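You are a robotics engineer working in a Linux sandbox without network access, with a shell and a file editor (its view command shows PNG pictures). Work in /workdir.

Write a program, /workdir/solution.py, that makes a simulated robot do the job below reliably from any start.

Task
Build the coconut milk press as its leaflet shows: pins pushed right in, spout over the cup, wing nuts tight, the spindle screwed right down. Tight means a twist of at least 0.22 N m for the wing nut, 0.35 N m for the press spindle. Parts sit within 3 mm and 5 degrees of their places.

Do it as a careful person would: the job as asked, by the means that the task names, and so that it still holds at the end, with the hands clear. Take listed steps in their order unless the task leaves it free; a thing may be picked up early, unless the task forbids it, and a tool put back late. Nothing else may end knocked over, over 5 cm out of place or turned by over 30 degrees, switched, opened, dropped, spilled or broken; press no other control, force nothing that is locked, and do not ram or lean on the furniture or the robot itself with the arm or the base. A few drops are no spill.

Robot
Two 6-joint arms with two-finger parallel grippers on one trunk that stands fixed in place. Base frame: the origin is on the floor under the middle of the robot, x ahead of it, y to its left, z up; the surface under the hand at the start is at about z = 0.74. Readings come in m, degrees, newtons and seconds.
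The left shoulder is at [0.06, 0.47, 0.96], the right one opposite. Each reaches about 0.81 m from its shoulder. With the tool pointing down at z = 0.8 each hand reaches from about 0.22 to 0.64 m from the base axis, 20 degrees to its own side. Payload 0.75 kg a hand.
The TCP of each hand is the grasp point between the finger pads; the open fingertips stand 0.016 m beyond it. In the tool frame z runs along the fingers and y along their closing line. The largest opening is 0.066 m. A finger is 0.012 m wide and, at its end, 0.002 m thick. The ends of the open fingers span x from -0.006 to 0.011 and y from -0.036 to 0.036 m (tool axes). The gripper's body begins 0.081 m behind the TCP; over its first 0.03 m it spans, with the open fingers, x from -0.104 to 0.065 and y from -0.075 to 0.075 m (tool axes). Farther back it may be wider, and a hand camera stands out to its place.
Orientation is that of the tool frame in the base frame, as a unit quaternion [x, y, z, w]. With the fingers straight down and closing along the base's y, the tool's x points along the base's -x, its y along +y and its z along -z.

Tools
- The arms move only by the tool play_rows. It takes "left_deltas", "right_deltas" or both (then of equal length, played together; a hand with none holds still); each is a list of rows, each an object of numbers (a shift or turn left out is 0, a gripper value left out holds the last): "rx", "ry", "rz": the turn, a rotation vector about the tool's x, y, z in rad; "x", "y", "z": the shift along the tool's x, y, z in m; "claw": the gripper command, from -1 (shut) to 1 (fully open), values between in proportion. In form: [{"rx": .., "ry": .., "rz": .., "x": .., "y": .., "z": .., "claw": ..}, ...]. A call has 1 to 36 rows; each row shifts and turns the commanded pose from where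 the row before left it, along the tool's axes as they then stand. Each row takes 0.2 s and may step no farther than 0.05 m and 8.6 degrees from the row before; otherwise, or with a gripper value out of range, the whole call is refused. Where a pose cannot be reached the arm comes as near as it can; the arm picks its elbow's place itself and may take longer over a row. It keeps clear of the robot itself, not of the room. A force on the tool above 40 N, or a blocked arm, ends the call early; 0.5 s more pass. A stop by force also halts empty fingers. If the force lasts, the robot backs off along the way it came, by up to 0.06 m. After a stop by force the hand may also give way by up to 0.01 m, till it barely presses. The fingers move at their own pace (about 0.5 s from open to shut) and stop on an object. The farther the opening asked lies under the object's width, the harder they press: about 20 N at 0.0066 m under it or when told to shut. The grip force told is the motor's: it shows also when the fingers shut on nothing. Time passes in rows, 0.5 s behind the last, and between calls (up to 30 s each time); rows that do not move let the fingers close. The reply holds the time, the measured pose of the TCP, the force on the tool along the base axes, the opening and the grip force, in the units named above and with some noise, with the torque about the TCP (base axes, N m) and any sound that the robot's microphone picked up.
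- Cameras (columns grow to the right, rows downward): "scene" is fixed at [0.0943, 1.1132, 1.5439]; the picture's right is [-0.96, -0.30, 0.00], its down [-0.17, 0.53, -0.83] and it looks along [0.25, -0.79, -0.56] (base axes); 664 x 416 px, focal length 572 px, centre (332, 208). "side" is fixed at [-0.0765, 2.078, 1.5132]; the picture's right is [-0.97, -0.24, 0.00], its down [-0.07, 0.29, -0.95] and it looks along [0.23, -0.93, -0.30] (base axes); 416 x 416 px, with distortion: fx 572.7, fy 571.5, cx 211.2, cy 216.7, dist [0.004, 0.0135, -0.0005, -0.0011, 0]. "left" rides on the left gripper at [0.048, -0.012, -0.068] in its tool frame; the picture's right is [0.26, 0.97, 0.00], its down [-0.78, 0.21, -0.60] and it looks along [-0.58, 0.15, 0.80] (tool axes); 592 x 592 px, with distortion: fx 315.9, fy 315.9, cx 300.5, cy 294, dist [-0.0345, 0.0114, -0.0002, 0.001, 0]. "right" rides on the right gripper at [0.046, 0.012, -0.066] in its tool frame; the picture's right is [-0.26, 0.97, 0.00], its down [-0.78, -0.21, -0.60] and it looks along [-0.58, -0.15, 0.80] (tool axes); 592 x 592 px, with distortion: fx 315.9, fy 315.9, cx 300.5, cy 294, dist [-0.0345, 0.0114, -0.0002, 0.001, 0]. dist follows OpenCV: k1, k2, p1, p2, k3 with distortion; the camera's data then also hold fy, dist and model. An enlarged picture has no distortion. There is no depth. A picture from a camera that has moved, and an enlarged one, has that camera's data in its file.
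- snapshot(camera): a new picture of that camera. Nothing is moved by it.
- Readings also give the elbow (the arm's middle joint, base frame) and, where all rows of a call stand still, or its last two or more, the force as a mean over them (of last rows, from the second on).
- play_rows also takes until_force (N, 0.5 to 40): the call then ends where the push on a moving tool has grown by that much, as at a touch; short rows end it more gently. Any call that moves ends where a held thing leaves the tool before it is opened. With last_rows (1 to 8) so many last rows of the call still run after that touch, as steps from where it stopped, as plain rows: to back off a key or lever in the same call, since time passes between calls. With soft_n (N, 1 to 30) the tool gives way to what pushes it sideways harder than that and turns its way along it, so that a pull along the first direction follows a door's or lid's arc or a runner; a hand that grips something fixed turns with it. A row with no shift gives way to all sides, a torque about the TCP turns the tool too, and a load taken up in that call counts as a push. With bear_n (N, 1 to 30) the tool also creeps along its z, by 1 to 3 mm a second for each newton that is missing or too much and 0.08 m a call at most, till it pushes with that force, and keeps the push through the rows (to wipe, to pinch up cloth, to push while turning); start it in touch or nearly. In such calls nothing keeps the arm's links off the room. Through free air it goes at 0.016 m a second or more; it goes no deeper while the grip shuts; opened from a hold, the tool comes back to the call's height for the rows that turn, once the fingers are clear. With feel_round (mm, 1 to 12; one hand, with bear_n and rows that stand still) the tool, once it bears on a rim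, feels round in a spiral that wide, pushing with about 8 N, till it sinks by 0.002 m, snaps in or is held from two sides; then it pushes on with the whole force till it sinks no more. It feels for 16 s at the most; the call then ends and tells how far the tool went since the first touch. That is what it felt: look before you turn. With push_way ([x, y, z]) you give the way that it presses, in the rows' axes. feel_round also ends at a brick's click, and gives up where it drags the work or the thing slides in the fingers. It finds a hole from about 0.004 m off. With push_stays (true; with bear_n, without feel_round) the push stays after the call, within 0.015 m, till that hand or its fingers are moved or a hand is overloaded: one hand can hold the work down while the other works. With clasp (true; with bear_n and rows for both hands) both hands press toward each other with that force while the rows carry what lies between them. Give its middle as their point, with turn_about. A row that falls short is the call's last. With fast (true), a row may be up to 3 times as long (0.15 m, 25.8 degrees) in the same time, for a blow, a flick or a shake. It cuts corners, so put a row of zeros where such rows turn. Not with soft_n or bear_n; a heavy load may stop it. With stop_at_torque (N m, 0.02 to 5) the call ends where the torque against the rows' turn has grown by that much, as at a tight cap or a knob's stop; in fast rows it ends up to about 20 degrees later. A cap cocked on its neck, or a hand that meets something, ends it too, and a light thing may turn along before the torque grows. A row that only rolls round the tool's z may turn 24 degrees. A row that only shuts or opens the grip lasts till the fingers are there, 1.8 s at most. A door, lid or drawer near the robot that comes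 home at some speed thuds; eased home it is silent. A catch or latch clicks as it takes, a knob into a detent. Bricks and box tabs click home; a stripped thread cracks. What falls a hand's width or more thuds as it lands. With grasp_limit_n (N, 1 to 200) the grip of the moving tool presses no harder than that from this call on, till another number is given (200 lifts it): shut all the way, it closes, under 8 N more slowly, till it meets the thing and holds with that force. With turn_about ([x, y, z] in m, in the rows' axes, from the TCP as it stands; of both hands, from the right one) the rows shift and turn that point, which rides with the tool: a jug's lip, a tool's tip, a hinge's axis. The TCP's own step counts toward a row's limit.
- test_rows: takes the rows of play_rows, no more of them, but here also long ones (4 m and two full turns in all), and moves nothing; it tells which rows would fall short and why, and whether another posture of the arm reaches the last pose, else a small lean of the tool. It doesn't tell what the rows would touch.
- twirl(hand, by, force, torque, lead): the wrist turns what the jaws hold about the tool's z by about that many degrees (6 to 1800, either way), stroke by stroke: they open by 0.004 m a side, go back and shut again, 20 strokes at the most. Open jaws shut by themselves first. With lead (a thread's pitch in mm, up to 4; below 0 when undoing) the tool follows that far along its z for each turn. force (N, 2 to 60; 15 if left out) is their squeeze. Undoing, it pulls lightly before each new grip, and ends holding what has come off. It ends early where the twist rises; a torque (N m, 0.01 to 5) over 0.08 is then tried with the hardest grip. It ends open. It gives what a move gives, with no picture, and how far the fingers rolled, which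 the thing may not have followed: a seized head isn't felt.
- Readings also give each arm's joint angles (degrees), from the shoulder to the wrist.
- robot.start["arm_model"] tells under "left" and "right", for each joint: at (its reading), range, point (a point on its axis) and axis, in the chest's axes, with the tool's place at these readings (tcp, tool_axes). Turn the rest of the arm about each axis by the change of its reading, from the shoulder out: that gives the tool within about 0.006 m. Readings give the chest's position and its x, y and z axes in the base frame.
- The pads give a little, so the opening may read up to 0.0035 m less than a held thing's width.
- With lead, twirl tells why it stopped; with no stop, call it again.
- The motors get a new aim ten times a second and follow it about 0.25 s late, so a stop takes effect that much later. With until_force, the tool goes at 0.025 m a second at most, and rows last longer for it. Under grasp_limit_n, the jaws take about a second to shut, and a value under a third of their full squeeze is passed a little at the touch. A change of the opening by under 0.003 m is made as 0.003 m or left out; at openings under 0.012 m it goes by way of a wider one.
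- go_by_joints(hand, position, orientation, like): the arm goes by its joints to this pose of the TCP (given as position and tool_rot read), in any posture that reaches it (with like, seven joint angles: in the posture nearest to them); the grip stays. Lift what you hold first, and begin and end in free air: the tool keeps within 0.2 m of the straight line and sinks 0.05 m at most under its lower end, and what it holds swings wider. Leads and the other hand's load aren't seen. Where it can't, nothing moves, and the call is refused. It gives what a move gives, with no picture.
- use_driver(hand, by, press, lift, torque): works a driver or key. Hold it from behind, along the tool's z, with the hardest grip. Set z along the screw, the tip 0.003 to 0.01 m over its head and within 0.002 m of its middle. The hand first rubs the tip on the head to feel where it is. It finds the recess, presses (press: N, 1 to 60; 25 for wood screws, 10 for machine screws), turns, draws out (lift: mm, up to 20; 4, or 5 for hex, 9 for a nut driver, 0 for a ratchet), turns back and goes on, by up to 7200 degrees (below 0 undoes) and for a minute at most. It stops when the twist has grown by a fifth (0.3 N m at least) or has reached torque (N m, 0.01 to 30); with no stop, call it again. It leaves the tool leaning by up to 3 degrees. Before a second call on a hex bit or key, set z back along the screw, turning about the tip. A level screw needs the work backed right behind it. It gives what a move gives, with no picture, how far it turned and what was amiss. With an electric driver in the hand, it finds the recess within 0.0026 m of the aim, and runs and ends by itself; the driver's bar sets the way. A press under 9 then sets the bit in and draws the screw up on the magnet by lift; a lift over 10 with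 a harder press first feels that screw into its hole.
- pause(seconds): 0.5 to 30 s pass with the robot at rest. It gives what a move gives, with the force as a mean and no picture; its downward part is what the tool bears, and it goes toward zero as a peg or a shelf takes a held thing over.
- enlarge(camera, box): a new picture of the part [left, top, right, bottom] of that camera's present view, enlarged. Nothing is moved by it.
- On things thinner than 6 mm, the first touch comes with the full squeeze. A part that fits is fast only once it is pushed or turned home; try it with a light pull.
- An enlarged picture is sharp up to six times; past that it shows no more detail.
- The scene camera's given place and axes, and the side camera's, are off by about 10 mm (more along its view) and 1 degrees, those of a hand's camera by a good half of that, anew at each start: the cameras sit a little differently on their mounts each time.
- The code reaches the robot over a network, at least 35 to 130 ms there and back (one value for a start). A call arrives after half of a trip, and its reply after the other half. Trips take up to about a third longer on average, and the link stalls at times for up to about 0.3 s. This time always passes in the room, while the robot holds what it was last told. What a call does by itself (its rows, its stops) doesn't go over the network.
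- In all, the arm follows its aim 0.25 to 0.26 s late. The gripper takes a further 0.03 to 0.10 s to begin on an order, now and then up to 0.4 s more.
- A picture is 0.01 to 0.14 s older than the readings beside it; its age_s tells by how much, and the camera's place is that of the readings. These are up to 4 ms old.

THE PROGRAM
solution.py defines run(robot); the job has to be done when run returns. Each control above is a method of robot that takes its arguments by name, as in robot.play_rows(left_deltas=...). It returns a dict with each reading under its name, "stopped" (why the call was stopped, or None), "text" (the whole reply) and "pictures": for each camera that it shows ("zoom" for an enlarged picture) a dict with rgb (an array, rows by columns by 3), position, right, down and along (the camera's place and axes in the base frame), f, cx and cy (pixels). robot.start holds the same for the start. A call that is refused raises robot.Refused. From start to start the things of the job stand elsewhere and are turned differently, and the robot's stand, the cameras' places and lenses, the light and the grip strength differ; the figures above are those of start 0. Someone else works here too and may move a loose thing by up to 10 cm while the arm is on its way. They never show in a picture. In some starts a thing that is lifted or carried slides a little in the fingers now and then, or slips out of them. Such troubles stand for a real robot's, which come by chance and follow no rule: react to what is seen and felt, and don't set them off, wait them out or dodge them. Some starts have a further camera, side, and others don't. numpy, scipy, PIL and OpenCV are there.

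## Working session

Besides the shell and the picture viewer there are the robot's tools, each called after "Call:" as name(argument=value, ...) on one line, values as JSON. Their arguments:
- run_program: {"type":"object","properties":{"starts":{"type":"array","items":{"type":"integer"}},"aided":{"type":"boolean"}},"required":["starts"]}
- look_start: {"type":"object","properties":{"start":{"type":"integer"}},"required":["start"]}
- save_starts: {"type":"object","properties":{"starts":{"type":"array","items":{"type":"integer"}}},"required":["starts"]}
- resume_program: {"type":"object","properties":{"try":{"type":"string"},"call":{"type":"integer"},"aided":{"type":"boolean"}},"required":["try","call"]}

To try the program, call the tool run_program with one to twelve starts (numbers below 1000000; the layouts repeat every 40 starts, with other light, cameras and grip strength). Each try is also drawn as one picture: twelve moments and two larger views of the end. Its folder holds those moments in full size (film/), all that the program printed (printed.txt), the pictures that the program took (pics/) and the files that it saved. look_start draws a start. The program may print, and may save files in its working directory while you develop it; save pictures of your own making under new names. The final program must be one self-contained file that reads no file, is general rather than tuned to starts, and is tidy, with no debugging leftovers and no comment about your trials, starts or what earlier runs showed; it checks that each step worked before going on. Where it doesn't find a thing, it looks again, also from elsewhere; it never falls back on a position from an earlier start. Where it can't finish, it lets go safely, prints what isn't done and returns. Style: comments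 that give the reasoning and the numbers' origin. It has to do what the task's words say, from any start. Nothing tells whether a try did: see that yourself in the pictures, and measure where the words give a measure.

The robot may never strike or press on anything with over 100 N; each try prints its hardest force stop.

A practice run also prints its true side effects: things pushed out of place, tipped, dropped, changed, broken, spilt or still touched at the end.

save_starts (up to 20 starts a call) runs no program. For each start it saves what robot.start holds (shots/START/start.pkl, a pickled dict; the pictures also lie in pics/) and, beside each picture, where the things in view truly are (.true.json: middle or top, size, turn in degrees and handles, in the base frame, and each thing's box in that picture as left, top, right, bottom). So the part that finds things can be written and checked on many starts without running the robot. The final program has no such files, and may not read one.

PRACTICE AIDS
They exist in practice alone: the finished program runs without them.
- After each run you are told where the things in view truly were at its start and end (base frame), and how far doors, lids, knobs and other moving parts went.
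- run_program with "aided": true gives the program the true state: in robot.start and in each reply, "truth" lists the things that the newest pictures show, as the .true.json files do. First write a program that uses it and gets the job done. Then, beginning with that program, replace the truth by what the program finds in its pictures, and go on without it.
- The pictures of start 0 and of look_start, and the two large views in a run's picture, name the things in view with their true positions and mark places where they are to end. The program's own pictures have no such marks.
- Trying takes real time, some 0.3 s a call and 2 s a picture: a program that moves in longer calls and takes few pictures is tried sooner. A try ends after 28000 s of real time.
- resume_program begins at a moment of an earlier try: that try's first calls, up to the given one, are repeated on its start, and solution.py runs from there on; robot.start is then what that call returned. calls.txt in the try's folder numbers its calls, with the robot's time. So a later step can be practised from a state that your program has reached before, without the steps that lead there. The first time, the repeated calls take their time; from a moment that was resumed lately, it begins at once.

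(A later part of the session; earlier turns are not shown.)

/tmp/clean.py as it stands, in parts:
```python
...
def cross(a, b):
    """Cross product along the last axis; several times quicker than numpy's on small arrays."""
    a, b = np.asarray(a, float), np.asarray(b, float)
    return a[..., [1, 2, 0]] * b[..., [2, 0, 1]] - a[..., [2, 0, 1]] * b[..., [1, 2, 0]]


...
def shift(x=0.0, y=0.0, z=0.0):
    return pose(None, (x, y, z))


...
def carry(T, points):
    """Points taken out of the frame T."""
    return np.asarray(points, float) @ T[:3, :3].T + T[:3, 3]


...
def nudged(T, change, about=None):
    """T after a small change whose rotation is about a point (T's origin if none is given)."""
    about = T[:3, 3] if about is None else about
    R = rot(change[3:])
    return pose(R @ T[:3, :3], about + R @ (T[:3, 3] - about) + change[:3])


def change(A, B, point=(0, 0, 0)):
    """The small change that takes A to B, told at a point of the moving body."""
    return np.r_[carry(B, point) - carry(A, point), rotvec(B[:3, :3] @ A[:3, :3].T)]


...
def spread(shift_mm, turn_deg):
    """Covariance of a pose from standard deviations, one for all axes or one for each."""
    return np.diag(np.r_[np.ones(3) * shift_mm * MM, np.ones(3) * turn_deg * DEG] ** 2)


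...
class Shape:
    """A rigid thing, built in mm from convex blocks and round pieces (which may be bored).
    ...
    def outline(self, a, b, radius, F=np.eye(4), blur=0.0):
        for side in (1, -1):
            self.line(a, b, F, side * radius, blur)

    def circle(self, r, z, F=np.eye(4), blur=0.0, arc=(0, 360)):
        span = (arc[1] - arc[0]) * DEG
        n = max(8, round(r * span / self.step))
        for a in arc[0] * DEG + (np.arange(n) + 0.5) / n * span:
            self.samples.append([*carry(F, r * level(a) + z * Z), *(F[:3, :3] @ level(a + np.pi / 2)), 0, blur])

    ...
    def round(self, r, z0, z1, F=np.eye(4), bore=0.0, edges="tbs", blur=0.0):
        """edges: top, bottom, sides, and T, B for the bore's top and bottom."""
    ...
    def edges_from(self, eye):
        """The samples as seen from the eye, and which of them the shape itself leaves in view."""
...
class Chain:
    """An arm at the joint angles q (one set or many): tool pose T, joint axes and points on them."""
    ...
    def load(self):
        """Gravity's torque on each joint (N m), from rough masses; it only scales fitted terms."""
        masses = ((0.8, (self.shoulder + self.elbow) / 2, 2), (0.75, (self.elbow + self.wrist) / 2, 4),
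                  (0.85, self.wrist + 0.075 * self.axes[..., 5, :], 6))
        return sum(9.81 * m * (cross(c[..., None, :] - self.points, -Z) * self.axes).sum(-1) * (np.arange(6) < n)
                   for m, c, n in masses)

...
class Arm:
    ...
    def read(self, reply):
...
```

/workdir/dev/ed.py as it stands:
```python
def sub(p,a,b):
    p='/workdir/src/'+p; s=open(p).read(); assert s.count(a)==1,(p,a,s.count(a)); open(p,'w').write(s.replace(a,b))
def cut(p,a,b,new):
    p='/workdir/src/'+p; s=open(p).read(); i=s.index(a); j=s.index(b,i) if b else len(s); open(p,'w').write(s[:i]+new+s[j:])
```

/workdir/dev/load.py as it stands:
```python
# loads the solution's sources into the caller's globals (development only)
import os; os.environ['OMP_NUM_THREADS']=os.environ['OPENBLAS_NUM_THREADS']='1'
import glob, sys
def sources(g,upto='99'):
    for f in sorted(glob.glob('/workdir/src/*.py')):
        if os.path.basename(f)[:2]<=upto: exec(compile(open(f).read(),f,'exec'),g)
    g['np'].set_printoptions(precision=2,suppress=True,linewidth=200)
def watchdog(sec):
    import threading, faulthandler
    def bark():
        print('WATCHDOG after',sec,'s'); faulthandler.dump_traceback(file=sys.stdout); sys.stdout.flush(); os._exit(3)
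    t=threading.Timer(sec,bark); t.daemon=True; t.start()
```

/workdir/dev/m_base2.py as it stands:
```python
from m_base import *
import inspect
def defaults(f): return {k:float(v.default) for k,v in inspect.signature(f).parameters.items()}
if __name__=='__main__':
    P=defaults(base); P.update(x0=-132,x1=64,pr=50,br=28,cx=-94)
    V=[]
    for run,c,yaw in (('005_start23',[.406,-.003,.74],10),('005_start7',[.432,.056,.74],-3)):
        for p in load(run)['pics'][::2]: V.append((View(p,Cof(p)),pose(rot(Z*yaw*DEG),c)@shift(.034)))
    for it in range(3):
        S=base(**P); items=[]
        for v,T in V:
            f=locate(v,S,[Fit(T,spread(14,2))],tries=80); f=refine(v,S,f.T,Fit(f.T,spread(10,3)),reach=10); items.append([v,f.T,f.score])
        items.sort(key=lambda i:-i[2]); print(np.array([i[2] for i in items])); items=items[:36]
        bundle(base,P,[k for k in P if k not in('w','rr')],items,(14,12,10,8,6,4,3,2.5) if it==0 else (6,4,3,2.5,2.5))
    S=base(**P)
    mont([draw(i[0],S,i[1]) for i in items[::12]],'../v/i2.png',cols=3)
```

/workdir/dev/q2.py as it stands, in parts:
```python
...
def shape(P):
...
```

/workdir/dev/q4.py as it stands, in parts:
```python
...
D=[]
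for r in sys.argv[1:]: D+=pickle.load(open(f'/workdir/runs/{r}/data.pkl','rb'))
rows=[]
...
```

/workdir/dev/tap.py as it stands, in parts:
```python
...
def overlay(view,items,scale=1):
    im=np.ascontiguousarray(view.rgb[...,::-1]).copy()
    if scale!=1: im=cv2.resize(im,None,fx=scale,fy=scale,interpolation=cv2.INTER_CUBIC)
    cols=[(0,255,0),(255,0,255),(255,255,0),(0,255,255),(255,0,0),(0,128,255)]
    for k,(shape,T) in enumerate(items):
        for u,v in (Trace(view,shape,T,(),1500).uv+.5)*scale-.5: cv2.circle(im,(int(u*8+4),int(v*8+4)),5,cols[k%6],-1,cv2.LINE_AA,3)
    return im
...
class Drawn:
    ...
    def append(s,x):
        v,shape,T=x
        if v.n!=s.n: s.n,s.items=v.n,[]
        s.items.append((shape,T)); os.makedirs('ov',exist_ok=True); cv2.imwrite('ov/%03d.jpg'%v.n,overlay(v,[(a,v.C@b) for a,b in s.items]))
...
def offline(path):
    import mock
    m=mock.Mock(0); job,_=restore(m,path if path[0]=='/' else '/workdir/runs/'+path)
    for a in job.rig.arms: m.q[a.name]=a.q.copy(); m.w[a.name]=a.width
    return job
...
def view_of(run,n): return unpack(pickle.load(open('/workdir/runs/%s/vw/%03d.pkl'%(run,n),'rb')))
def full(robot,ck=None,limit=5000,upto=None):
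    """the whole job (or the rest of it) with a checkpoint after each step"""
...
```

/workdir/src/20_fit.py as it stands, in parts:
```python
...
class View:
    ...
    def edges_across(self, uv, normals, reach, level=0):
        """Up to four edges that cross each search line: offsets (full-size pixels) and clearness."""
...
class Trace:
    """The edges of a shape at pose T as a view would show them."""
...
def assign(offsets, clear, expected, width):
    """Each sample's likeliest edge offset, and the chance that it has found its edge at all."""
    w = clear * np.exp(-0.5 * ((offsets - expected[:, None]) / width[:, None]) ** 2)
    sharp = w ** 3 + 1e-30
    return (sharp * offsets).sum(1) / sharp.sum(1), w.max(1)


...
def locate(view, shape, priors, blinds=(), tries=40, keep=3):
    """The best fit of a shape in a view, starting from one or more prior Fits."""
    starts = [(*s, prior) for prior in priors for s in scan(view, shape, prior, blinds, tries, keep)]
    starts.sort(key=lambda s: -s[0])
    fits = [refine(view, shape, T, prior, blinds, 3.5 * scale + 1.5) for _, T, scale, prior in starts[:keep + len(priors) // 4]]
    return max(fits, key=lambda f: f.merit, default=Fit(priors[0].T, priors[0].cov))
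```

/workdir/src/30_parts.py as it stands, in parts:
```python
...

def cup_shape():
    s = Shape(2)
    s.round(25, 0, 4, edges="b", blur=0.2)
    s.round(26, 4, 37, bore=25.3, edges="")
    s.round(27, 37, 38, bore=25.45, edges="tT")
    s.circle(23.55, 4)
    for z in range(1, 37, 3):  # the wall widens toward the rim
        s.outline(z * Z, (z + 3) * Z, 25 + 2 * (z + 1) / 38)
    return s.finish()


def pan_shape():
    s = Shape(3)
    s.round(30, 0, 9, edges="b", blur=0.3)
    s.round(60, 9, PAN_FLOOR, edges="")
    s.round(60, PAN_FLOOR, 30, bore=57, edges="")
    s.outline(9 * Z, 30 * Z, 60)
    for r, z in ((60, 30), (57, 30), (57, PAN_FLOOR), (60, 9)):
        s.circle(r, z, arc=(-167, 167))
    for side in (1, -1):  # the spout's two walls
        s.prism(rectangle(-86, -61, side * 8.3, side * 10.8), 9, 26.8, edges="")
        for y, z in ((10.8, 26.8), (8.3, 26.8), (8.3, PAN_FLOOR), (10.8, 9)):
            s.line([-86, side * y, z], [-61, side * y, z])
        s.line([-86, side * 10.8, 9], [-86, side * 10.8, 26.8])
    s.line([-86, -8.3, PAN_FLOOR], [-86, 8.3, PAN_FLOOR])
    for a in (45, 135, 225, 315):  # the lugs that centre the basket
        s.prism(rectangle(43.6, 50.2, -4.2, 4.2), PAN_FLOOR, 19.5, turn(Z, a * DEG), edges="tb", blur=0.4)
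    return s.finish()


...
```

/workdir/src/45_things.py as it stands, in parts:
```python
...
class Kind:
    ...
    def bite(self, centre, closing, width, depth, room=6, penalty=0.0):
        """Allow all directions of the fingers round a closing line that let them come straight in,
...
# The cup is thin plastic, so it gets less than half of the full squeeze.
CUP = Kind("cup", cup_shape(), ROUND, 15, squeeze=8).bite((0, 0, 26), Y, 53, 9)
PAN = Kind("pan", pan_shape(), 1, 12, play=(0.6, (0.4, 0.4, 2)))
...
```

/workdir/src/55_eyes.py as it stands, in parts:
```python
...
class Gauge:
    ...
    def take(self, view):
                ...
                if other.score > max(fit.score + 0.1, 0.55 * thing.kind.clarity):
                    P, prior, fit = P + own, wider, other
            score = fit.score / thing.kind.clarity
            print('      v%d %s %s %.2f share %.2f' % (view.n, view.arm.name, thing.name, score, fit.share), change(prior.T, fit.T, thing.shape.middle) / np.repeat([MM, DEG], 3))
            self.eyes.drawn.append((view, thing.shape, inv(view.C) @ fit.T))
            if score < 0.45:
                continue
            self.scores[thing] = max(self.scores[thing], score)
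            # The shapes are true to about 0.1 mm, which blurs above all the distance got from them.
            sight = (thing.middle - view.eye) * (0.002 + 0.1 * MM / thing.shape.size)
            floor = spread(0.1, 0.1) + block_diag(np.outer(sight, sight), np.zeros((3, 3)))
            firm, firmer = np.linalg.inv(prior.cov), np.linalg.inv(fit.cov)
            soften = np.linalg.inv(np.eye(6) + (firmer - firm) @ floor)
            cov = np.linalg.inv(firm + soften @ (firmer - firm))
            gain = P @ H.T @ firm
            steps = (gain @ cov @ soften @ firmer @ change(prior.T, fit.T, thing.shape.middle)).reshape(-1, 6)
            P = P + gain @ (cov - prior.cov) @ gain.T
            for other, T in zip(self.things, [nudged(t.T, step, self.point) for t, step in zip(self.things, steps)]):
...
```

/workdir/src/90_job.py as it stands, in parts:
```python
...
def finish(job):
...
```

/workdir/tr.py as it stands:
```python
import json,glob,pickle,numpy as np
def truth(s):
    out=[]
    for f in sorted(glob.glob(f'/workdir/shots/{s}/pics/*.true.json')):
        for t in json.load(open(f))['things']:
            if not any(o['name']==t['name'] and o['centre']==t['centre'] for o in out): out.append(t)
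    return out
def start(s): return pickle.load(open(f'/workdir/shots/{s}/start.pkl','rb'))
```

```bash
cd /workdir; V=1 dev/lg 034_start13 "## cup" | head -60; ls runs/034_start13; cat dev/m_parts.py | head -60
```

```text
## cup
cup plan 0.01 ('left', ([ 0., 0., 26.]), 10, 10) 0.0s
 v41 hover 0.87 [-1.13 -5.51 -5.76 0.21 0.05 0. ]
 width 53.9 of 53.0 [ 1.08 1.15 0.92 0.04 -0.26 0.06]
 v42 left cup 0.76 share 1.00 [-0.74 -0.71 -2.71 -0.02 0.05 -0.02]
 v43 left base 0.62 share 0.15 [ 1.18 -0.5 0.56 -0.1 0.8 0.06]
 v43 left cup 0.80 share 1.00 [-0.02 -0.06 -0.22 0.06 0.01 -0. ]
 doubt 0.41 [-0.62 -0.08 0.78]
 v44 right base 0.80 share 0.18 [-0.66 2.02 1.19 0.31 -0.65 0.1 ]
 v44 right cup 0.73 share 0.65 [ 2.41 1.04 -1.54 0.61 0.66 0.09]
 doubt 0.98 [-0.45 0.87 -0.21]
 v45 right base 0.61 share 0.19 [ 3.02 -2.06 1.14 -0.33 -0.46 -0.07]
 v45 right cup 0.58 share 0.85 [-1.06 0.91 -0.56 0. -0.9 -0.05]
 doubt 0.24 [-0.02 0.99 -0.13]
 lined up, doubt 0.24 [ 0.96 -1.97 -5.88 -1.16 -0.33 0.2 ]
 F 0 short 0.9 [ 0.95 -0.32] [-0.2 -0.2 3. ]
 doubt 1.50 [0. 0. 1.]
 v46 left base 0.80 share 0.18 [ 1.31 -0.17 -0.98 0.2 -0.25 -0.26]
 v46 left cup 0.86 share 0.93 [ 1.36 6.9 3.65 -0.18 0.4 0.13]
 doubt 1.10 [-0.19 -0.87 -0.47]
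 v47 right base 0.62 share 0.27 [ 5.86 -2.06 -1.66 -0.04 0.05 0.24]
 v47 right cup 0.83 share 1.00 [-14.18 -7.68 6.55 -0.29 -0.23 0.33]
 doubt 1.91 [-0.79 -0.2 0.58]
 v48 left base 0.77 share 0.18 [-1.4 0.16 -0.63 0.1 -0.25 -0.34]
 v48 left cup 0.83 share 1.00 [12.31 10.82 -2.53 0.3 0.27 -0.85]
 inspect cup score 0.86 [ 2.32 6.83 3.48 -0.05 0.04 0. ]
 doubt 1.50 [1. 0. 0.]
 v49 left base 0.83 share 0.17 [-1.08 0.24 -0.8 0.06 -0.19 -0.31]
 v49 left cup 0.84 share 1.00 [ 0.31 1.12 0.57 0.05 -0.03 0. ]
 doubt 1.08 [-0.18 -0.87 -0.47]
 v50 right base 0.58 share 0.32 [ 4.95 -1.41 -1.22 -0.12 0.04 0.19]
 v50 right cup 0.84 share 1.00 [-15.27 -11.11 5.07 -0.35 -0.16 0.24]
 doubt 1.91 [-0.79 -0.21 0.57]
 v51 left base 0.77 share 0.18 [-2.31 0.46 -0.31 0.07 -0.16 -0.35]
 v51 left cup 0.84 share 1.00 [12.53 10.95 -2.7 0.31 0.2 -0.5 ]
 inspect cup score 0.84 [ 2.31 6.87 3.5 -0.02 0.03 0. ]
Trouble: the cup doesn't sit right.
cup plan 0.02 ('left', ([ 0., 0., 26.]), 0, 0) 0.0s
 v52 hover 0.86 [-3.1 -6.83 1.12 0.14 0.02 -0. ]
 width 53.6 of 53.0 [ 1.02 -1.76 1.12 -0.27 -0.04 0.42]
 v53 left cup 0.80 share 1.00 [-0.29 0.68 -1.71 -0.65 -0.32 0.01]
 v54 left base 0.52 share 0.14 [-2.94 0.76 1.18 0.03 0.01 -0.04]
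 v54 left cup 0.79 share 1.00 [-0.02 0.06 -0.17 0. -0.03 0. ]
 doubt 0.36 [-0.49 -0.19 -0.85]
 v55 right base 0.50 share 0.21 [ 1.79 -3.18 -2.88 -0.24 0.08 -0.44]
 v55 right cup 0.59 share 0.92 [-1.12 -0.74 1.9 0.52 -0.55 0.07]
 doubt 0.22 [-0.95 -0.17 0.26]
 lined up, doubt 0.22 [ -3.71 -0.32 -12.18 -0.79 0.47 0.12]
 F 0 short 1.6 [2.07 1.67] [-1. 0.9 9.1]
 F 1 short 1.4 [2.07 1.67] [ 2.4 -2.8 6.1]
 F 3 short 1.2 [0.57 1.12] [ 2.2 -3.8 2.8]
 doubt 1.50 [0. 0. 1.]
 v56 left base 0.84 share 0.21 [ 1.29 -0.44 -0.59 0.53 -0.16 -0.21]
 v56 left cup 0.80 share 0.86 [ 0.85 8.25 0.7 -0.01 0.25 0.15]
 doubt 1.10 [-0.21 -0.94 -0.26]
 v57 right base 0.55 share 0.27 [ 2.39 -2.99 0.66 -0.31 -0.19 0.02]
 v57 right cup 0.82 share 1.00 [-11.39 -7.1 6.17 0.23 0.01 0.44]
 doubt 1.89 [-0.79 -0.2 0.57]
 v58 left base 0.79 share 0.21 [-0. 0.18 -1.31 0.28 -0.09 -0.1 ]
 v58 left cup 0.72 share 0.92 [10.2 11.08 -3.38 -0.07 0.03 -0.91]
calls.txt
ck_end.pkl
ck_survey.pkl
ck_tow.pkl
data.pkl
film
film.png
log.txt
ov
pics
printed.txt
solution.py
vw
from m_base2 import *
from tr import truth
def cup(r=27,h=38,ri=25.5,fl=2,rb=25.5,rf=24.5):
    s=Shape(2); s.round(r,h-1,h,bore=ri,edges='tT'); s.round(min(rb,r),fl,h-1,bore=max(rf,ri)-.0 if max(rf,ri)<rb-.6 else rb-.6,edges=''); s.round(rb,0,fl,edges='b',blur=.2); s.circle(rf,fl)
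    for k in range(12): s.outline(k*3*Z+Z,(k*3+3)*Z,rb+(r-rb)*(k*3+2)/h)
    return s.finish()
def pan(r=60,h=30,ri=57.5,fl=11,z0=8,L=86,w=11,wi=8.5,sh=26,lr=43.5,lR=50,lw=3.5,lh=21):
    s=Shape(3); s.round(r,fl,h,bore=ri,edges=''); s.round(r,z0,fl,edges=''); s.outline(z0*Z,h*Z,r); s.round(30,0,z0,edges='')
    for R,z in((r,h),(ri,h),(ri,fl),(r,z0)): s.circle(R,z,arc=(-167,167))
    for sg in(1,-1):
        s.prism(rectangle(-L,-r-1,sg*wi,sg*w),z0,sh,edges='')
        s.line([-L,sg*w,sh],[-r-1,sg*w,sh]); s.line([-L,sg*wi,sh],[-r-1,sg*wi,sh]); s.line([-L,sg*wi,fl],[-r-1,sg*wi,fl]);s.line([-L,sg*w,z0],[-r-1,sg*w,z0]); s.line([-L,sg*w,z0],[-L,sg*w,sh])
    s.line([-L,-wi,fl],[-L,wi,fl])
    for k in range(4): s.prism(rectangle(lr,lR,-lw,lw),fl,lh,turn(Z,(45+90*k)*DEG),edges='tb',blur=.3)
    return s.finish()
def basket(r=42.5,h=65,ri=40):
    s=Shape(2.5); s.round(r,0,h,bore=ri,edges='tTBbs'); return s.finish()
def plunger(r=39,t=8,rs=10,h=74,rt=8,ch=2):
    s=Shape(2); s.round(r,0,t,edges='tb'); s.round(rs,t,h-ch,edges='s'); s.circle(rt,h); s.circle(rs,h-ch,blur=.3); s.circle(rs,t,blur=.4); return s.finish()
def post(a=8,h=137.5,H=166,r=3.9,zl=22,zh=15,rh=3.3,rt=2.8):
    s=Shape(2); s.prism(square(a),0,h,edges='t'); s.round(r,h,H-1.2,edges='bs'); s.circle(rt,H); s.loop(square(a),zl)
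    for p in square(a): s.line([*p,19],[*p,h])
    s.circle(rh,-a,shift(0,0,zh)@ALONG_X,arc=(90,270)); return s.finish()
def pin(R=7.58,L=20,r=3,tip=31,ch=3,rt=1.3):
    s=Shape(1); s.prism(np.array([R*level((k+.5)*45*DEG)[:2] for k in range(8)]),-L,0,blur=.1); s.round(r,0,tip-ch,edges='s'); s.circle(rt,tip)
    return s.finish()
def nut(r=8.5,h=13,ri=4,t=1.6,ax=8.5,az=4.5,bx=19,bz=11,cx=21,cz=21,dx=15,dz=23,ex=7,ez=13):
    s=Shape(1); s.round(r,0,h,bore=ri,edges='tbsTB')
    for sg in(1,-1): s.prism(np.array([[ax,az],[bx,bz],[cx,cz],[dx,dz],[ex,ez]])*[sg,1],-t,t,turn(X,np.pi/2),edges='tb',blur=.1)
    return s.finish()
def head(L=95,w=16,h=16,r=15,H=26,ri=8.7,hy=80,hr=4.5):
    s=Shape(2.5); s.prism(rectangle(-w,w,-L,L),0,h); s.round(r,h,H,bore=ri,edges='tbsT')
    for y in(hy,-hy): s.circle(hr,h,shift(0,y))
    return s.finish()
def spindle(r=7.7,z1=42,R=12,H=86,zb=76,rb=4.5,k0=31,k1=55,rk=7.5,rt=5.5):
    s=Shape(1.5); s.round(r,2,z1,edges='s',blur=.3); s.circle(rt,0); s.round(R,z1,H); F=shift(0,0,zb)@ALONG_Y
    s.round(rb,-k0,k0,F,edges='s')
    for sg in(1,-1):
        G=F@turn(X,np.pi*(sg<0)); s.round(rk,k0+1.5,k1-2,G,edges='sb'); s.circle(rk-2,k1,G,blur=.3)
    return s.finish()
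def board(w=125,l=150,t=8,px=100,p1=85,p2=25,a=14,ph=26,ai=10,sx=90,sy=-60,sr=17,sH=50,si=9):
    s=Shape(3); s.prism(rectangle(-l,l,-w,w),0,t,blur=.3)
    for y in(p1,p2): s.prism(square(a),t,ph,shift(px,y)); s.loop(square(ai),ph,shift(px,y))
    s.round(sr,t,sH,shift(sx,sy),bore=si,edges='tbsT'); return s.finish()
def poses(name,t,S):
    c=np.array(t['centre']); y=t['yaw']*DEG; out=[]
    if name in('white milk cup','press basket','press plunger','drip pan','press post','press crosshead','press frame board'): Rs=[rot(Z*(y+np.pi/2))]
    elif name=='locking pin': Rs=[rot(Z*(y+k*np.pi))@ALONG_Y[:3,:3]@rot(Z*j*22.5*DEG) for k in(0,1) for j in (0,)]
    else:
        b=rot(Z*np.pi/2) if name=='press spindle' else np.eye(3)
        Rs=[rot(Z*(y+k*np.pi))@rot(X*t['tilt']*DEG)@b for k in(0,1)]
    return [pose(R,c-R@S.middle) for R in Rs]
B={'white milk cup':(cup,['r','h']),'drip pan':(pan,['r','h']),'press basket':(basket,['r','h']),'press plunger':(plunger,['r','h']),'press post':(post,['a']),'locking pin':(pin,['R']),'wing nut':(nut,['r']),'press crosshead':(head,['hy']),'press spindle':(spindle,['R','H']),'press frame board':(board,['w','l'])}
def gather(name,S,runs=(('006_start4',4),('006_start10',10)),wide=(14,3.5)):
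    items=[]
    for run,s in runs:
        n=0
        for p in load(run)['pics']:
            if p['tag']==name or name=='press frame board' and p['tag'] in('press post','press crosshead','press spindle'):
                ts=[t for t in truth(s) if t['name']==name]; v=View(p,Cof(p))
```

```bash
cd /workdir/dev; cat > c1.py <<'E'
from tap import *
job=offline('034_start13/ck_end.pkl')
base=job.finder.base
ims=[]
for n in (46,47,44,43):
    v=view_of('034_start13',n)
    fb=locate(v,BASE.shape,[Fit(base.T,spread(4,1))],[(CUP.shape,base.T@shift(CUP_X*MM,0,PLATE*MM),0)],tries=60)
    T=fb.T@shift(CUP_X*MM,0,PLATE*MM)
    print(n,fb.score,v.rgb.shape,v.f)
    ims.append(v.rgb[...,::-1]); 
    if n<48 and n>45: ims.append(overlay(v,[(BASE.shape,fb.T),(CUP.shape,T)]))
ims=[cv2.resize(i,(640,640),interpolation=cv2.INTER_CUBIC) for i in ims]
cv2.imwrite('../v/o1.png',np.vstack([np.hstack(ims[:3]),np.hstack(ims[3:6])]))
E
python c1.py
```

```text
46 0.8050565553142818 (592, 592, 3) 1315.4
47 0.624291422824409 (592, 592, 3) 1664.4
44 0.8202389498933303 (592, 592, 3) 1307.6
43 0.5737823267791 (592, 592, 3) 565.3
```

View /workdir/v/o1.png

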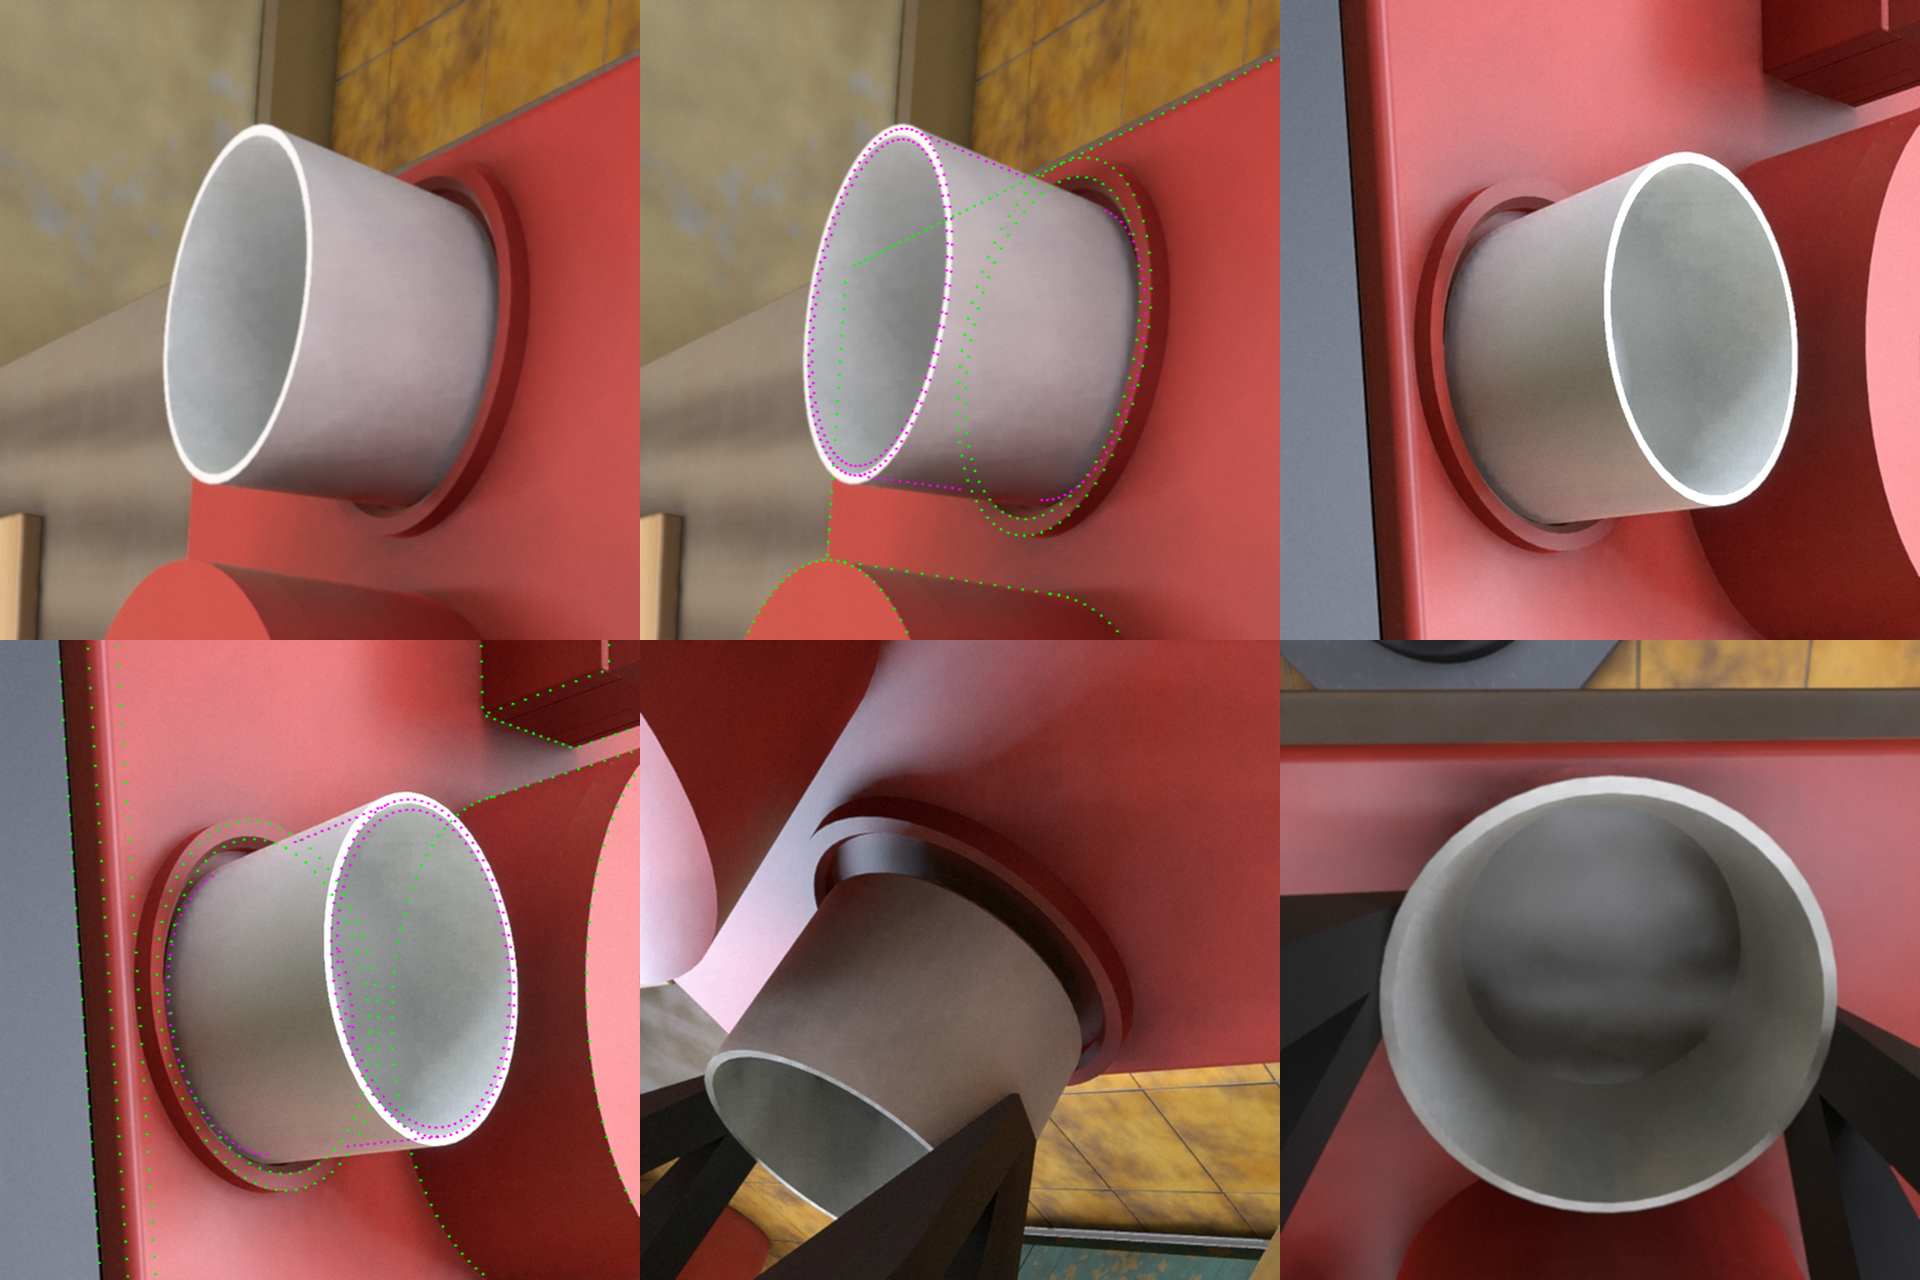

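```bash
cd /workdir/dev; cat > c2.py <<'E'
from tap import *
import re
def cup(r=27.9,h=38,ri=26.3,rb=25.8,fl=4,rf=24.3):
    s=Shape(2)
    s.round(rb,0,4,edges="b",blur=.2); s.round((r+rb)/2,4,h-1,bore=(r+rb)/2-.7,edges=""); s.round(r,h-1,h,bore=ri,edges="tT"); s.circle(rf,fl)
    for z in range(1,37,3): s.outline(z*Z,(z+3)*Z,rb+(r-rb)*(z+1.5)/h)
    return s.finish()
P=dict(r=27.9,h=38,ri=26.3,rb=25.8,fl=4,rf=24.3)
items=[]
for run in ('034_start13','034_start14','034_start12','034_start9','034_start8','034_start11'):
    L=open('../runs/%s/log.txt'%run).read().split('\n'); job=offline(run+'/ck_end.pkl'); base=job.finder.base
    grp=[];k=0
    for i,l in enumerate(L):
        m=re.match(r'\s+v(\d+) (\w+) base ([\d.]+)',l)
        if m and 'cup' in L[i+1]: grp.append(int(m[1]))
        if 'lined up' in l: grp=[]
        if 'inspect cup' in l:
            k+=1
            if k==1:
              for n in grp[-3:]:
                v=view_of(run,n)
                fb=locate(v,BASE.shape,[Fit(base.T,spread(4,1))],[(CUP.shape,base.T@shift(CUP_X*MM,0,PLATE*MM),0)],tries=60)
                if fb.score>.55: items.append((run,v,fb))
            grp=[]
print(len(items))
off={r:np.zeros(2) for r,_,_ in items}; runs=list(off); keys=list(P)
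for it,reach in enumerate((6,5,4,3,2.5,2.5)):
    S=cup(**P); n=len(keys)+2*len(runs)+6*len(items); H=np.zeros((n,n)); g=np.zeros(n)
    H[:len(keys),:len(keys)]+=np.eye(len(keys))/1.5**2; a=len(keys); H[a:a+2*len(runs),a:a+2*len(runs)]+=np.eye(2*len(runs))/2**2
    S2=[cup(**{**P,k:P[k]+.05}) for k in keys]; sc=[]
    for j,(run,v,fb) in enumerate(items):
        b=len(keys)+2*len(runs)+6*j
        if it==0: fb.d=np.zeros(6)
        Tb=nudged(fb.T,fb.d,carry(fb.T,BASE.shape.middle)); T=Tb@shift(CUP_X*MM+off[run][0]*MM,off[run][1]*MM,PLATE*MM)
        tr=Trace(v,S,T,[(BASE.shape,Tb,0)],800); o,c=v.edges_across(tr.uv,tr.normals,reach+2); t,f=assign(o,c,np.zeros(len(tr)),np.full(len(tr),reach*.6)); sc.append(f.mean())
        J=np.zeros((len(tr),n)); eye=carry(inv(T),v.eye); p0=S.edges_from(eye)[0][tr.index]
        for i,s2 in enumerate(S2):
            if len(s2.points)==len(S.points): J[:,i]=((s2.edges_from(eye)[0][tr.index]-p0)@T[:3,:3].T*tr.slope).sum(1)/.05
            else: print('len')
        J[:,a+2*runs.index(run):a+2*runs.index(run)+2]=tr.slope@T[:3,:2]*MM
        J[:,b:b+6]=np.hstack([tr.slope,cross(tr.points-carry(fb.T,BASE.shape.middle),tr.slope)])
        w=f*60/len(tr); H+=J.T@(J*w[:,None]); g+=J.T@(w*t); F=np.linalg.inv(fb.cov+spread(.2,.05)); H[b:b+6,b:b+6]+=F; g[b:b+6]-=F@fb.d
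    x=np.linalg.solve(H,g); sd=np.sqrt(np.diag(np.linalg.inv(H)))
    for i,k in enumerate(keys): P[k]+=x[i]
    for i,r in enumerate(runs): off[r]+=x[a+2*i:a+2*i+2]
    for j,(_,_,fb) in enumerate(items): b=len(keys)+2*len(runs)+6*j; fb.d+=x[b:b+6]
    print({k:round(v,2) for k,v in P.items()},sd[:len(keys)].round(2),np.mean(sc).round(2))
print({k:v.round(1) for k,v in off.items()})
E
python c2.py 2>&1 | uniq | tail -20
```

```text
12
{'r': np.float64(27.76), 'h': np.float64(37.95), 'ri': np.float64(26.6), 'rb': np.float64(25.94), 'fl': np.float64(2.46), 'rf': np.float64(25.39)} [0.02 0.07 0.02 0.05 0.74 0.87] 0.74
{'r': np.float64(27.78), 'h': np.float64(37.97), 'ri': np.float64(26.68), 'rb': np.float64(26.0), 'fl': np.float64(2.46), 'rf': np.float64(25.39)} [0.02 0.07 0.02 0.04 1.5  1.5 ] 0.78
{'r': np.float64(27.86), 'h': np.float64(37.99), 'ri': np.float64(26.64), 'rb': np.float64(26.0), 'fl': np.float64(2.46), 'rf': np.float64(25.39)} [0.02 0.07 0.02 0.04 1.5  1.5 ] 0.75
{'r': np.float64(28.0), 'h': np.float64(37.99), 'ri': np.float64(26.55), 'rb': np.float64(26.0), 'fl': np.float64(2.46), 'rf': np.float64(25.39)} [0.02 0.07 0.02 0.05 1.5  1.5 ] 0.71
len
{'r': np.float64(28.11), 'h': np.float64(37.95), 'ri': np.float64(26.55), 'rb': np.float64(26.03), 'fl': np.float64(2.46), 'rf': np.float64(25.39)} [0.02 0.07 1.5  0.04 1.5  1.5 ] 0.74
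len
{'r': np.float64(28.14), 'h': np.float64(37.91), 'ri': np.float64(26.55), 'rb': np.float64(26.03), 'fl': np.float64(2.46), 'rf': np.float64(25.39)} [0.02 0.07 1.5  0.04 1.5  1.5 ] 0.78
{'034_start13': array([ 0.1, -0.9]), '034_start14': array([-0.5,  0.4]), '034_start12': array([ 0.8, -0.1]), '034_start9': array([-0.2, -0.9])}
```

```bash
cd /workdir/dev; python - <<'E'
import ed
ed.cut('30_parts.py','def cup_shape():','def pan_shape():','''def cup_shape():
    s = Shape(2)
    s.round(26, 0, 2.5, edges="b", blur=0.2)
    s.round(26.2, 2.5, 19, bore=25.5, edges="")
    s.round(27.1, 19, 37, bore=26.4, edges="")
    s.round(28, 37, 38, bore=26.5, edges="tT")
    s.circle(24.5, 2.5, blur=0.3)
    for z in range(1, 37, 3):  # the wall widens toward the rim
        s.outline(z * Z, (z + 3) * Z, 26 + 2 * (z + 1.5) / 38)
    return s.finish()


''')
ed.sub('45_things.py','.bite((0, 0, 26), Y, 53, 9)','.bite((0, 0, 26), Y, 54, 9)')
ed.sub('55_eyes.py','''            # The shapes are true to about 0.1 mm, which blurs above all the distance got from them.
            sight = (thing.middle - view.eye) * (0.002 + 0.1 * MM / thing.shape.size)''','''            # The shapes are true to about 0.15 mm, which blurs above all the distance got from them.
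            sight = (thing.middle - view.eye) * (0.003 + 0.15 * MM / thing.shape.size)''')
E
cat ed.py; sed -n '/def cup_shape/,/def pan_shape/p' ../src/30_parts.py | tail -8
cat > b1.py <<'E'
from tap import *
import sys,glob,re
print(len(CUP.bites))
for run in sorted(glob.glob('../runs/0[23]*_start*')):
    try: log=open(run+'/log.txt').read(); D=pickle.load(open(run+'/data.pkl','rb'))
    except Exception: continue
    by={d[0]:d for d in D}
    for m in re.finditer(r'STOP (\d+) (.*blocked)',log):
        n=int(m[1]); i=0 if 'left' in m[2] else 1; sh=np.array([.06,.47*(1-2*i),.96])
        for k in (n-2,n-1,n):
            if k in by:
                aim,q,f,_=by[k][2][i]; c=change(Chain(sh,q).T,Chain(sh,aim).T)
                print(run[8:],k,m[2][11:18] if k==n else '       ',(c[:3]/MM).round(0),'%.0f mm %.1f deg'%(norm(c[:3])/MM,norm(c[3:])/DEG),((aim-q)/DEG).round(1),f)
E
python b1.py | tail -45; grep -n "^31[0-9]" ../runs/034_start11/calls.txt | cut -c1-220
```

```text
def sub(p,a,b):
    p='/workdir/src/'+p; s=open(p).read(); assert s.count(a)==1,(p,a,s.count(a)); open(p,'w').write(s.replace(a,b))
def cut(p,a,b,new):
    p='/workdir/src/'+p; s=open(p).read(); i=s.index(a); j=s.index(b,i) if b else len(s); open(p,'w').write(s[:i]+new+s[j:])
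    s.round(28, 37, 38, bore=26.5, edges="tT")
    s.circle(24.5, 2.5, blur=0.3)
    for z in range(1, 37, 3):  # the wall widens toward the rim
        s.outline(z * Z, (z + 3) * Z, 26 + 2 * (z + 1.5) / 38)
    return s.finish()


def pan_shape():
72
034_start11 311         [ 73. -29.  21.] 81 mm 6.6 deg [-6.6 -1.  -0.8 -1.9  0.1 -0.1] [-18.3 -10.    1.7]
034_start11 312         [ 74. -29.  21.] 82 mm 6.5 deg [-6.7 -1.  -0.9 -1.8  0.1 -0.2] [-16.6 -10.5   0.7]
034_start11 313 row 4 ( [ 86. -34.  36.] 99 mm 8.1 deg [-7.8 -2.4 -0.6 -2.5  0.3  0.1] [ 0.3 -0.1 -0.5]
310:310 505.2 s play_rows
311:311 506.2 s play_rows
312:312 507.2 s play_rows
313:313 508.5 s play_rows
314:314 510.5 s play_rows
315:315 511.3 s play_rows
316:316 512.1 s play_rows
317:317 513.1 s play_rows
318:318 514.0 s play_rows
319:319 515.5 s play_rows
```

```bash
cd /workdir; W=100 dev/lg 034_start9 "## left pin" "## pan" | grep -v hover; W=100 dev/lg 034_start8 "## left pin" "## pan" | grep -v hover
```

```text
## left pin
left pin plan inf None 0.2s
 detour 0.86 ('right', ([ 0.34, -0.08, 0.75]), ([-1., -0., 0.])) 4.3s
 width 13.3 of 14.3 [-0.35 -0.81 1.32 -0.17 0.08 0.02]
 v90 close pin 0.74 [343.22 -84.87 747.54] tilt 91
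 put down 0.74 [-0.69 -0.33 -1.21 0.97 0.14 -0.17]
left pin plan 0.54 ('left', ([ 0., 0., -13.]), 19, 36) 0.1s
 width 13.3 of 14.3 [-0.59 1.08 -0.56 0.13 0.11 0.35]
 lined up, doubt 0.24 [ 30.05 -21.89 0.42 0.52 1.39 -0.43]
 brace [-111.79 -86.38 28.29] [ 0.3 0.17 -0.94]
 braced [ 0.88 2.53 2.82 0.93 0.05 -0.55] [ 2.4 1.6 20.9]
 F 0 short 27.1 [-1. -1.19] [-12. 9.3 3. ]
 F 3 short 26.6 [-0.73 -1.33] [-0.6 1.4 -3.8]
 F 5 short 24.2 [-0.11 -1.1 ] [-12.8 8.9 1.5]
 F 5 short 22.1 [-0.25 -1.28] [-15.2 9. 0.9]
 F 5 short 20.7 [-0.29 -1.5 ] [-13.5 8.3 1.4]
 F 5 short 19.7 [-0.14 -1.52] [-14.4 8.5 0.8]
 F 5 short 18.1 [-0.18 -1.3 ] [-14.5 9.1 0.4]
 F 5 short 15.9 [-0.18 -1.44] [-14.7 8.8 1.1]
 F 5 short 13.7 [ 0.38 -1.26] [-15.6 9.2 0.9]
 F 5 short 12.4 [ 0.05 -1. ] [-15.6 9.7 1. ]
 F 5 short 11.6 [-0.13 -1.42] [-15.1 9.9 0.8]
 F 8 short 7.8 [ 0.77 -1.1 ] [-14.6 8.9 0.9]
 F 8 short 3.3 [ 0.82 -1.15] [-15.1 8.2 1.1]
 F 8 short 0.2 [ 0.93 -1.39] [-18.2 11.8 0.7]
 F 11 short -0.6 [ 0.3 -1.21] [-26.2 17.6 5.2]
 inspect pin score 0.77 [-0.37 0.36 -0.46 -0.1 -0.14 -0.61]
== checkpoint leftpin call 379 t 649
## right pin
right pin plan 0.75 ('right', ([ 0., 0., -13.]), 40, 42) 0.3s
 width 13.3 of 14.3 [ 0.05 -1.72 0.37 -0.07 0.39 -0.07]
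 lined up, doubt 0.29 [ 31.4 -24.4 1.44 -0.43 0.09 0.42]
 brace [-116.64 60.26 26.09] [-0. -0.34 -0.94]
 braced [ 3.08 -0.95 0.51 -0.19 -1.13 -0.46] [-1. -0.2 15.7]
 F 0 short 29.0 [ 0.39 -0.52] [-1.5 3.4 -3.8]
 F 3 short 28.7 [ 0.02 -0.31] [-3.6 3.3 -2.5]
 F 5 short 27.6 [-0.58 -0.19] [-2.3 10.8 -5.7]
 F 5 short 27.5 [-0.51 -0.16] [-6.6 1.8 -0.2]
 F 8 short 25.3 [-0.25 -0.29] [-4.2 9.6 -5.7]
 F 8 short 25.1 [-0.35 -0.25] [-7.6 4.9 -3.9]
 F 11 short 13.8 [-2.17 -0.46] [-2.4 12.4 -7. ]
 F 11 short 5.2 [-2.29 -0.52] [-3.4 14.7 -7.2]
 F 11 short 0.2 [-1.97 -0.19] [-3.4 16.5 -6.8]
 F 13 short 0.2 [-1.89 0.12] [-5.5 18.8 -6.5]
 inspect pin score 0.79 [-0.94 0.23 0.1 0.86 1.28 2.15]
== checkpoint rightpin call 423 t 738
## left pin
left pin plan 3.13 ('right', ([ 0., 0., -13.]), 19, 25) 0.3s
 detour 2.31 ('right', ([ 0.38, -0.4 , 0.76]), ([-1., -0., 0.])) 6.0s
 width 13.5 of 14.3 [ 0.55 -1.1 0.45 -0.25 -0.24 0.25]
 lined up, doubt 0.24 [35.59 13.46 -0.04 -0.09 -1.13 0.49]
 brace [60.68 83.25 24.38] [-0.5 -0.29 -0.82]
 braced [ 1.66 -1.97 2.25 0.8 -2.47 0.37] [-5.9 3.8 24.3]
 F 0 short 28.7 [-0.14 -0.36] [ -5.7 -10. 4.6]
 F 3 short 27.7 [-0.32 -0.59] [-2.7 5.9 0.1]
 F 3 short 27.6 [-0.28 -0.65] [-2.3 6.6 -2. ]
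 F 5 short 26.6 [ 0.35 -0.5 ] [ -9.4 -12.1 1.9]
 F 5 short 26.4 [ 0.38 -0.62] [-10.8 -13.6 3.5]
 F 8 short 23.2 [ 0.81 -0.13] [-11.5 -13.9 1.1]
 F 8 short 20.3 [ 0.7 -0.15] [-12. -13.9 1.9]
 F 8 short 16.6 [ 0.85 -0.25] [-12.8 -14.2 2.5]
 F 8 short 14.6 [ 0.71 -0.3 ] [-12.7 -12.8 1.7]
 F 8 short 12.4 [ 0.82 -0.36] [-12. -14.4 1.2]
 F 8 short 10.1 [ 0.5 -0.27] [-12.6 -14.5 1.1]
 F 8 short 8.0 [ 0.5 -0.13] [-12.2 -14.1 1.9]
 F 8 short 5.6 [ 0.6 -0.19] [-12.3 -14.1 2.2]
 F 8 short 3.3 [ 0.95 -0.33] [-12.6 -13.6 1.9]
 F 8 short -0.1 [ 0.69 -0.28] [-12.8 -14.3 2.1]
 F 11 short -0.4 [ 0.24 -0.59] [-19. -20.8 4.8]
 inspect pin score 0.86 [-1.13 0.1 -0.58 0.37 -1.04 -0.21]
== checkpoint leftpin call 403 t 675
## right pin
right pin plan inf None 0.1s
 detour 1.35 ('right', ([ 0.37, -0.25, 0.76]), ([ 1., -0., 0.])) 5.9s
 width 13.5 of 14.3 [ 0.32 0.59 0.55 -0.05 0.31 0.01]
 v110 close pin 0.85 [ 378.64 -249.86 756.98] tilt 90
 put down 0.85 [-0.79 -1.15 0.5 -0.32 0.33 0.25]
right pin plan 0.42 ('right', ([ 0., 0., -13.]), 10, 31) 0.2s
 width 13.5 of 14.3 [-1.01 -0.44 1.66 -0.19 0.07 0.17]
 lined up, doubt 0.24 [35.76 14.98 4.42 0.38 -2.09 0.58]
 brace [-111.42 81.4 27.98] [ 0. 0. -1.]
 braced [-1.43 -0.91 -1.47 -0.61 -0.14 -0.19] [ 1.5 -2.1 9.5]
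 F 0 short 29.2 [-0.22 -1.15] [-7.4 -5.5 4.4]
 F 3 short 28.0 [-0.3 -1.42] [-5.6 -2.9 3.2]
 F 3 short 28.0 [-0.28 -1.36] [-8.6 -3. 3.6]
 F 5 short 26.9 [-0.27 -1.16] [-4.5 0.7 -2.5]
 F 5 short 26.9 [-0.17 -1.3 ] [-9.9 -3.4 1.8]
 F 8 short 26.1 [ 0.01 -1.32] [-9. -0.6 -3.8]
 F 11 short 21.0 [ 2.34 -1.47] [-9.6 0.8 -3.6]
 F 11 short 16.5 [ 2.17 -1.4 ] [-15.8 -3.3 1.8]
 F 11 short 11.3 [ 2.45 -1.36] [-14.5 -4.6 1.4]
 F 11 short 5.3 [ 2.46 -1.58] [-15.1 -4.9 1.5]
 F 11 short 0.5 [ 2.48 -1.54] [-17.5 -6.2 4.8]
 F 13 short -0.2 [ 1.56 -1.23] [-25.4 -12.5 9.2]
 inspect pin score 0.85 [-0.47 -0.66 -0.33 0.34 -0.96 -0.46]
== checkpoint rightpin call 470 t 815
```

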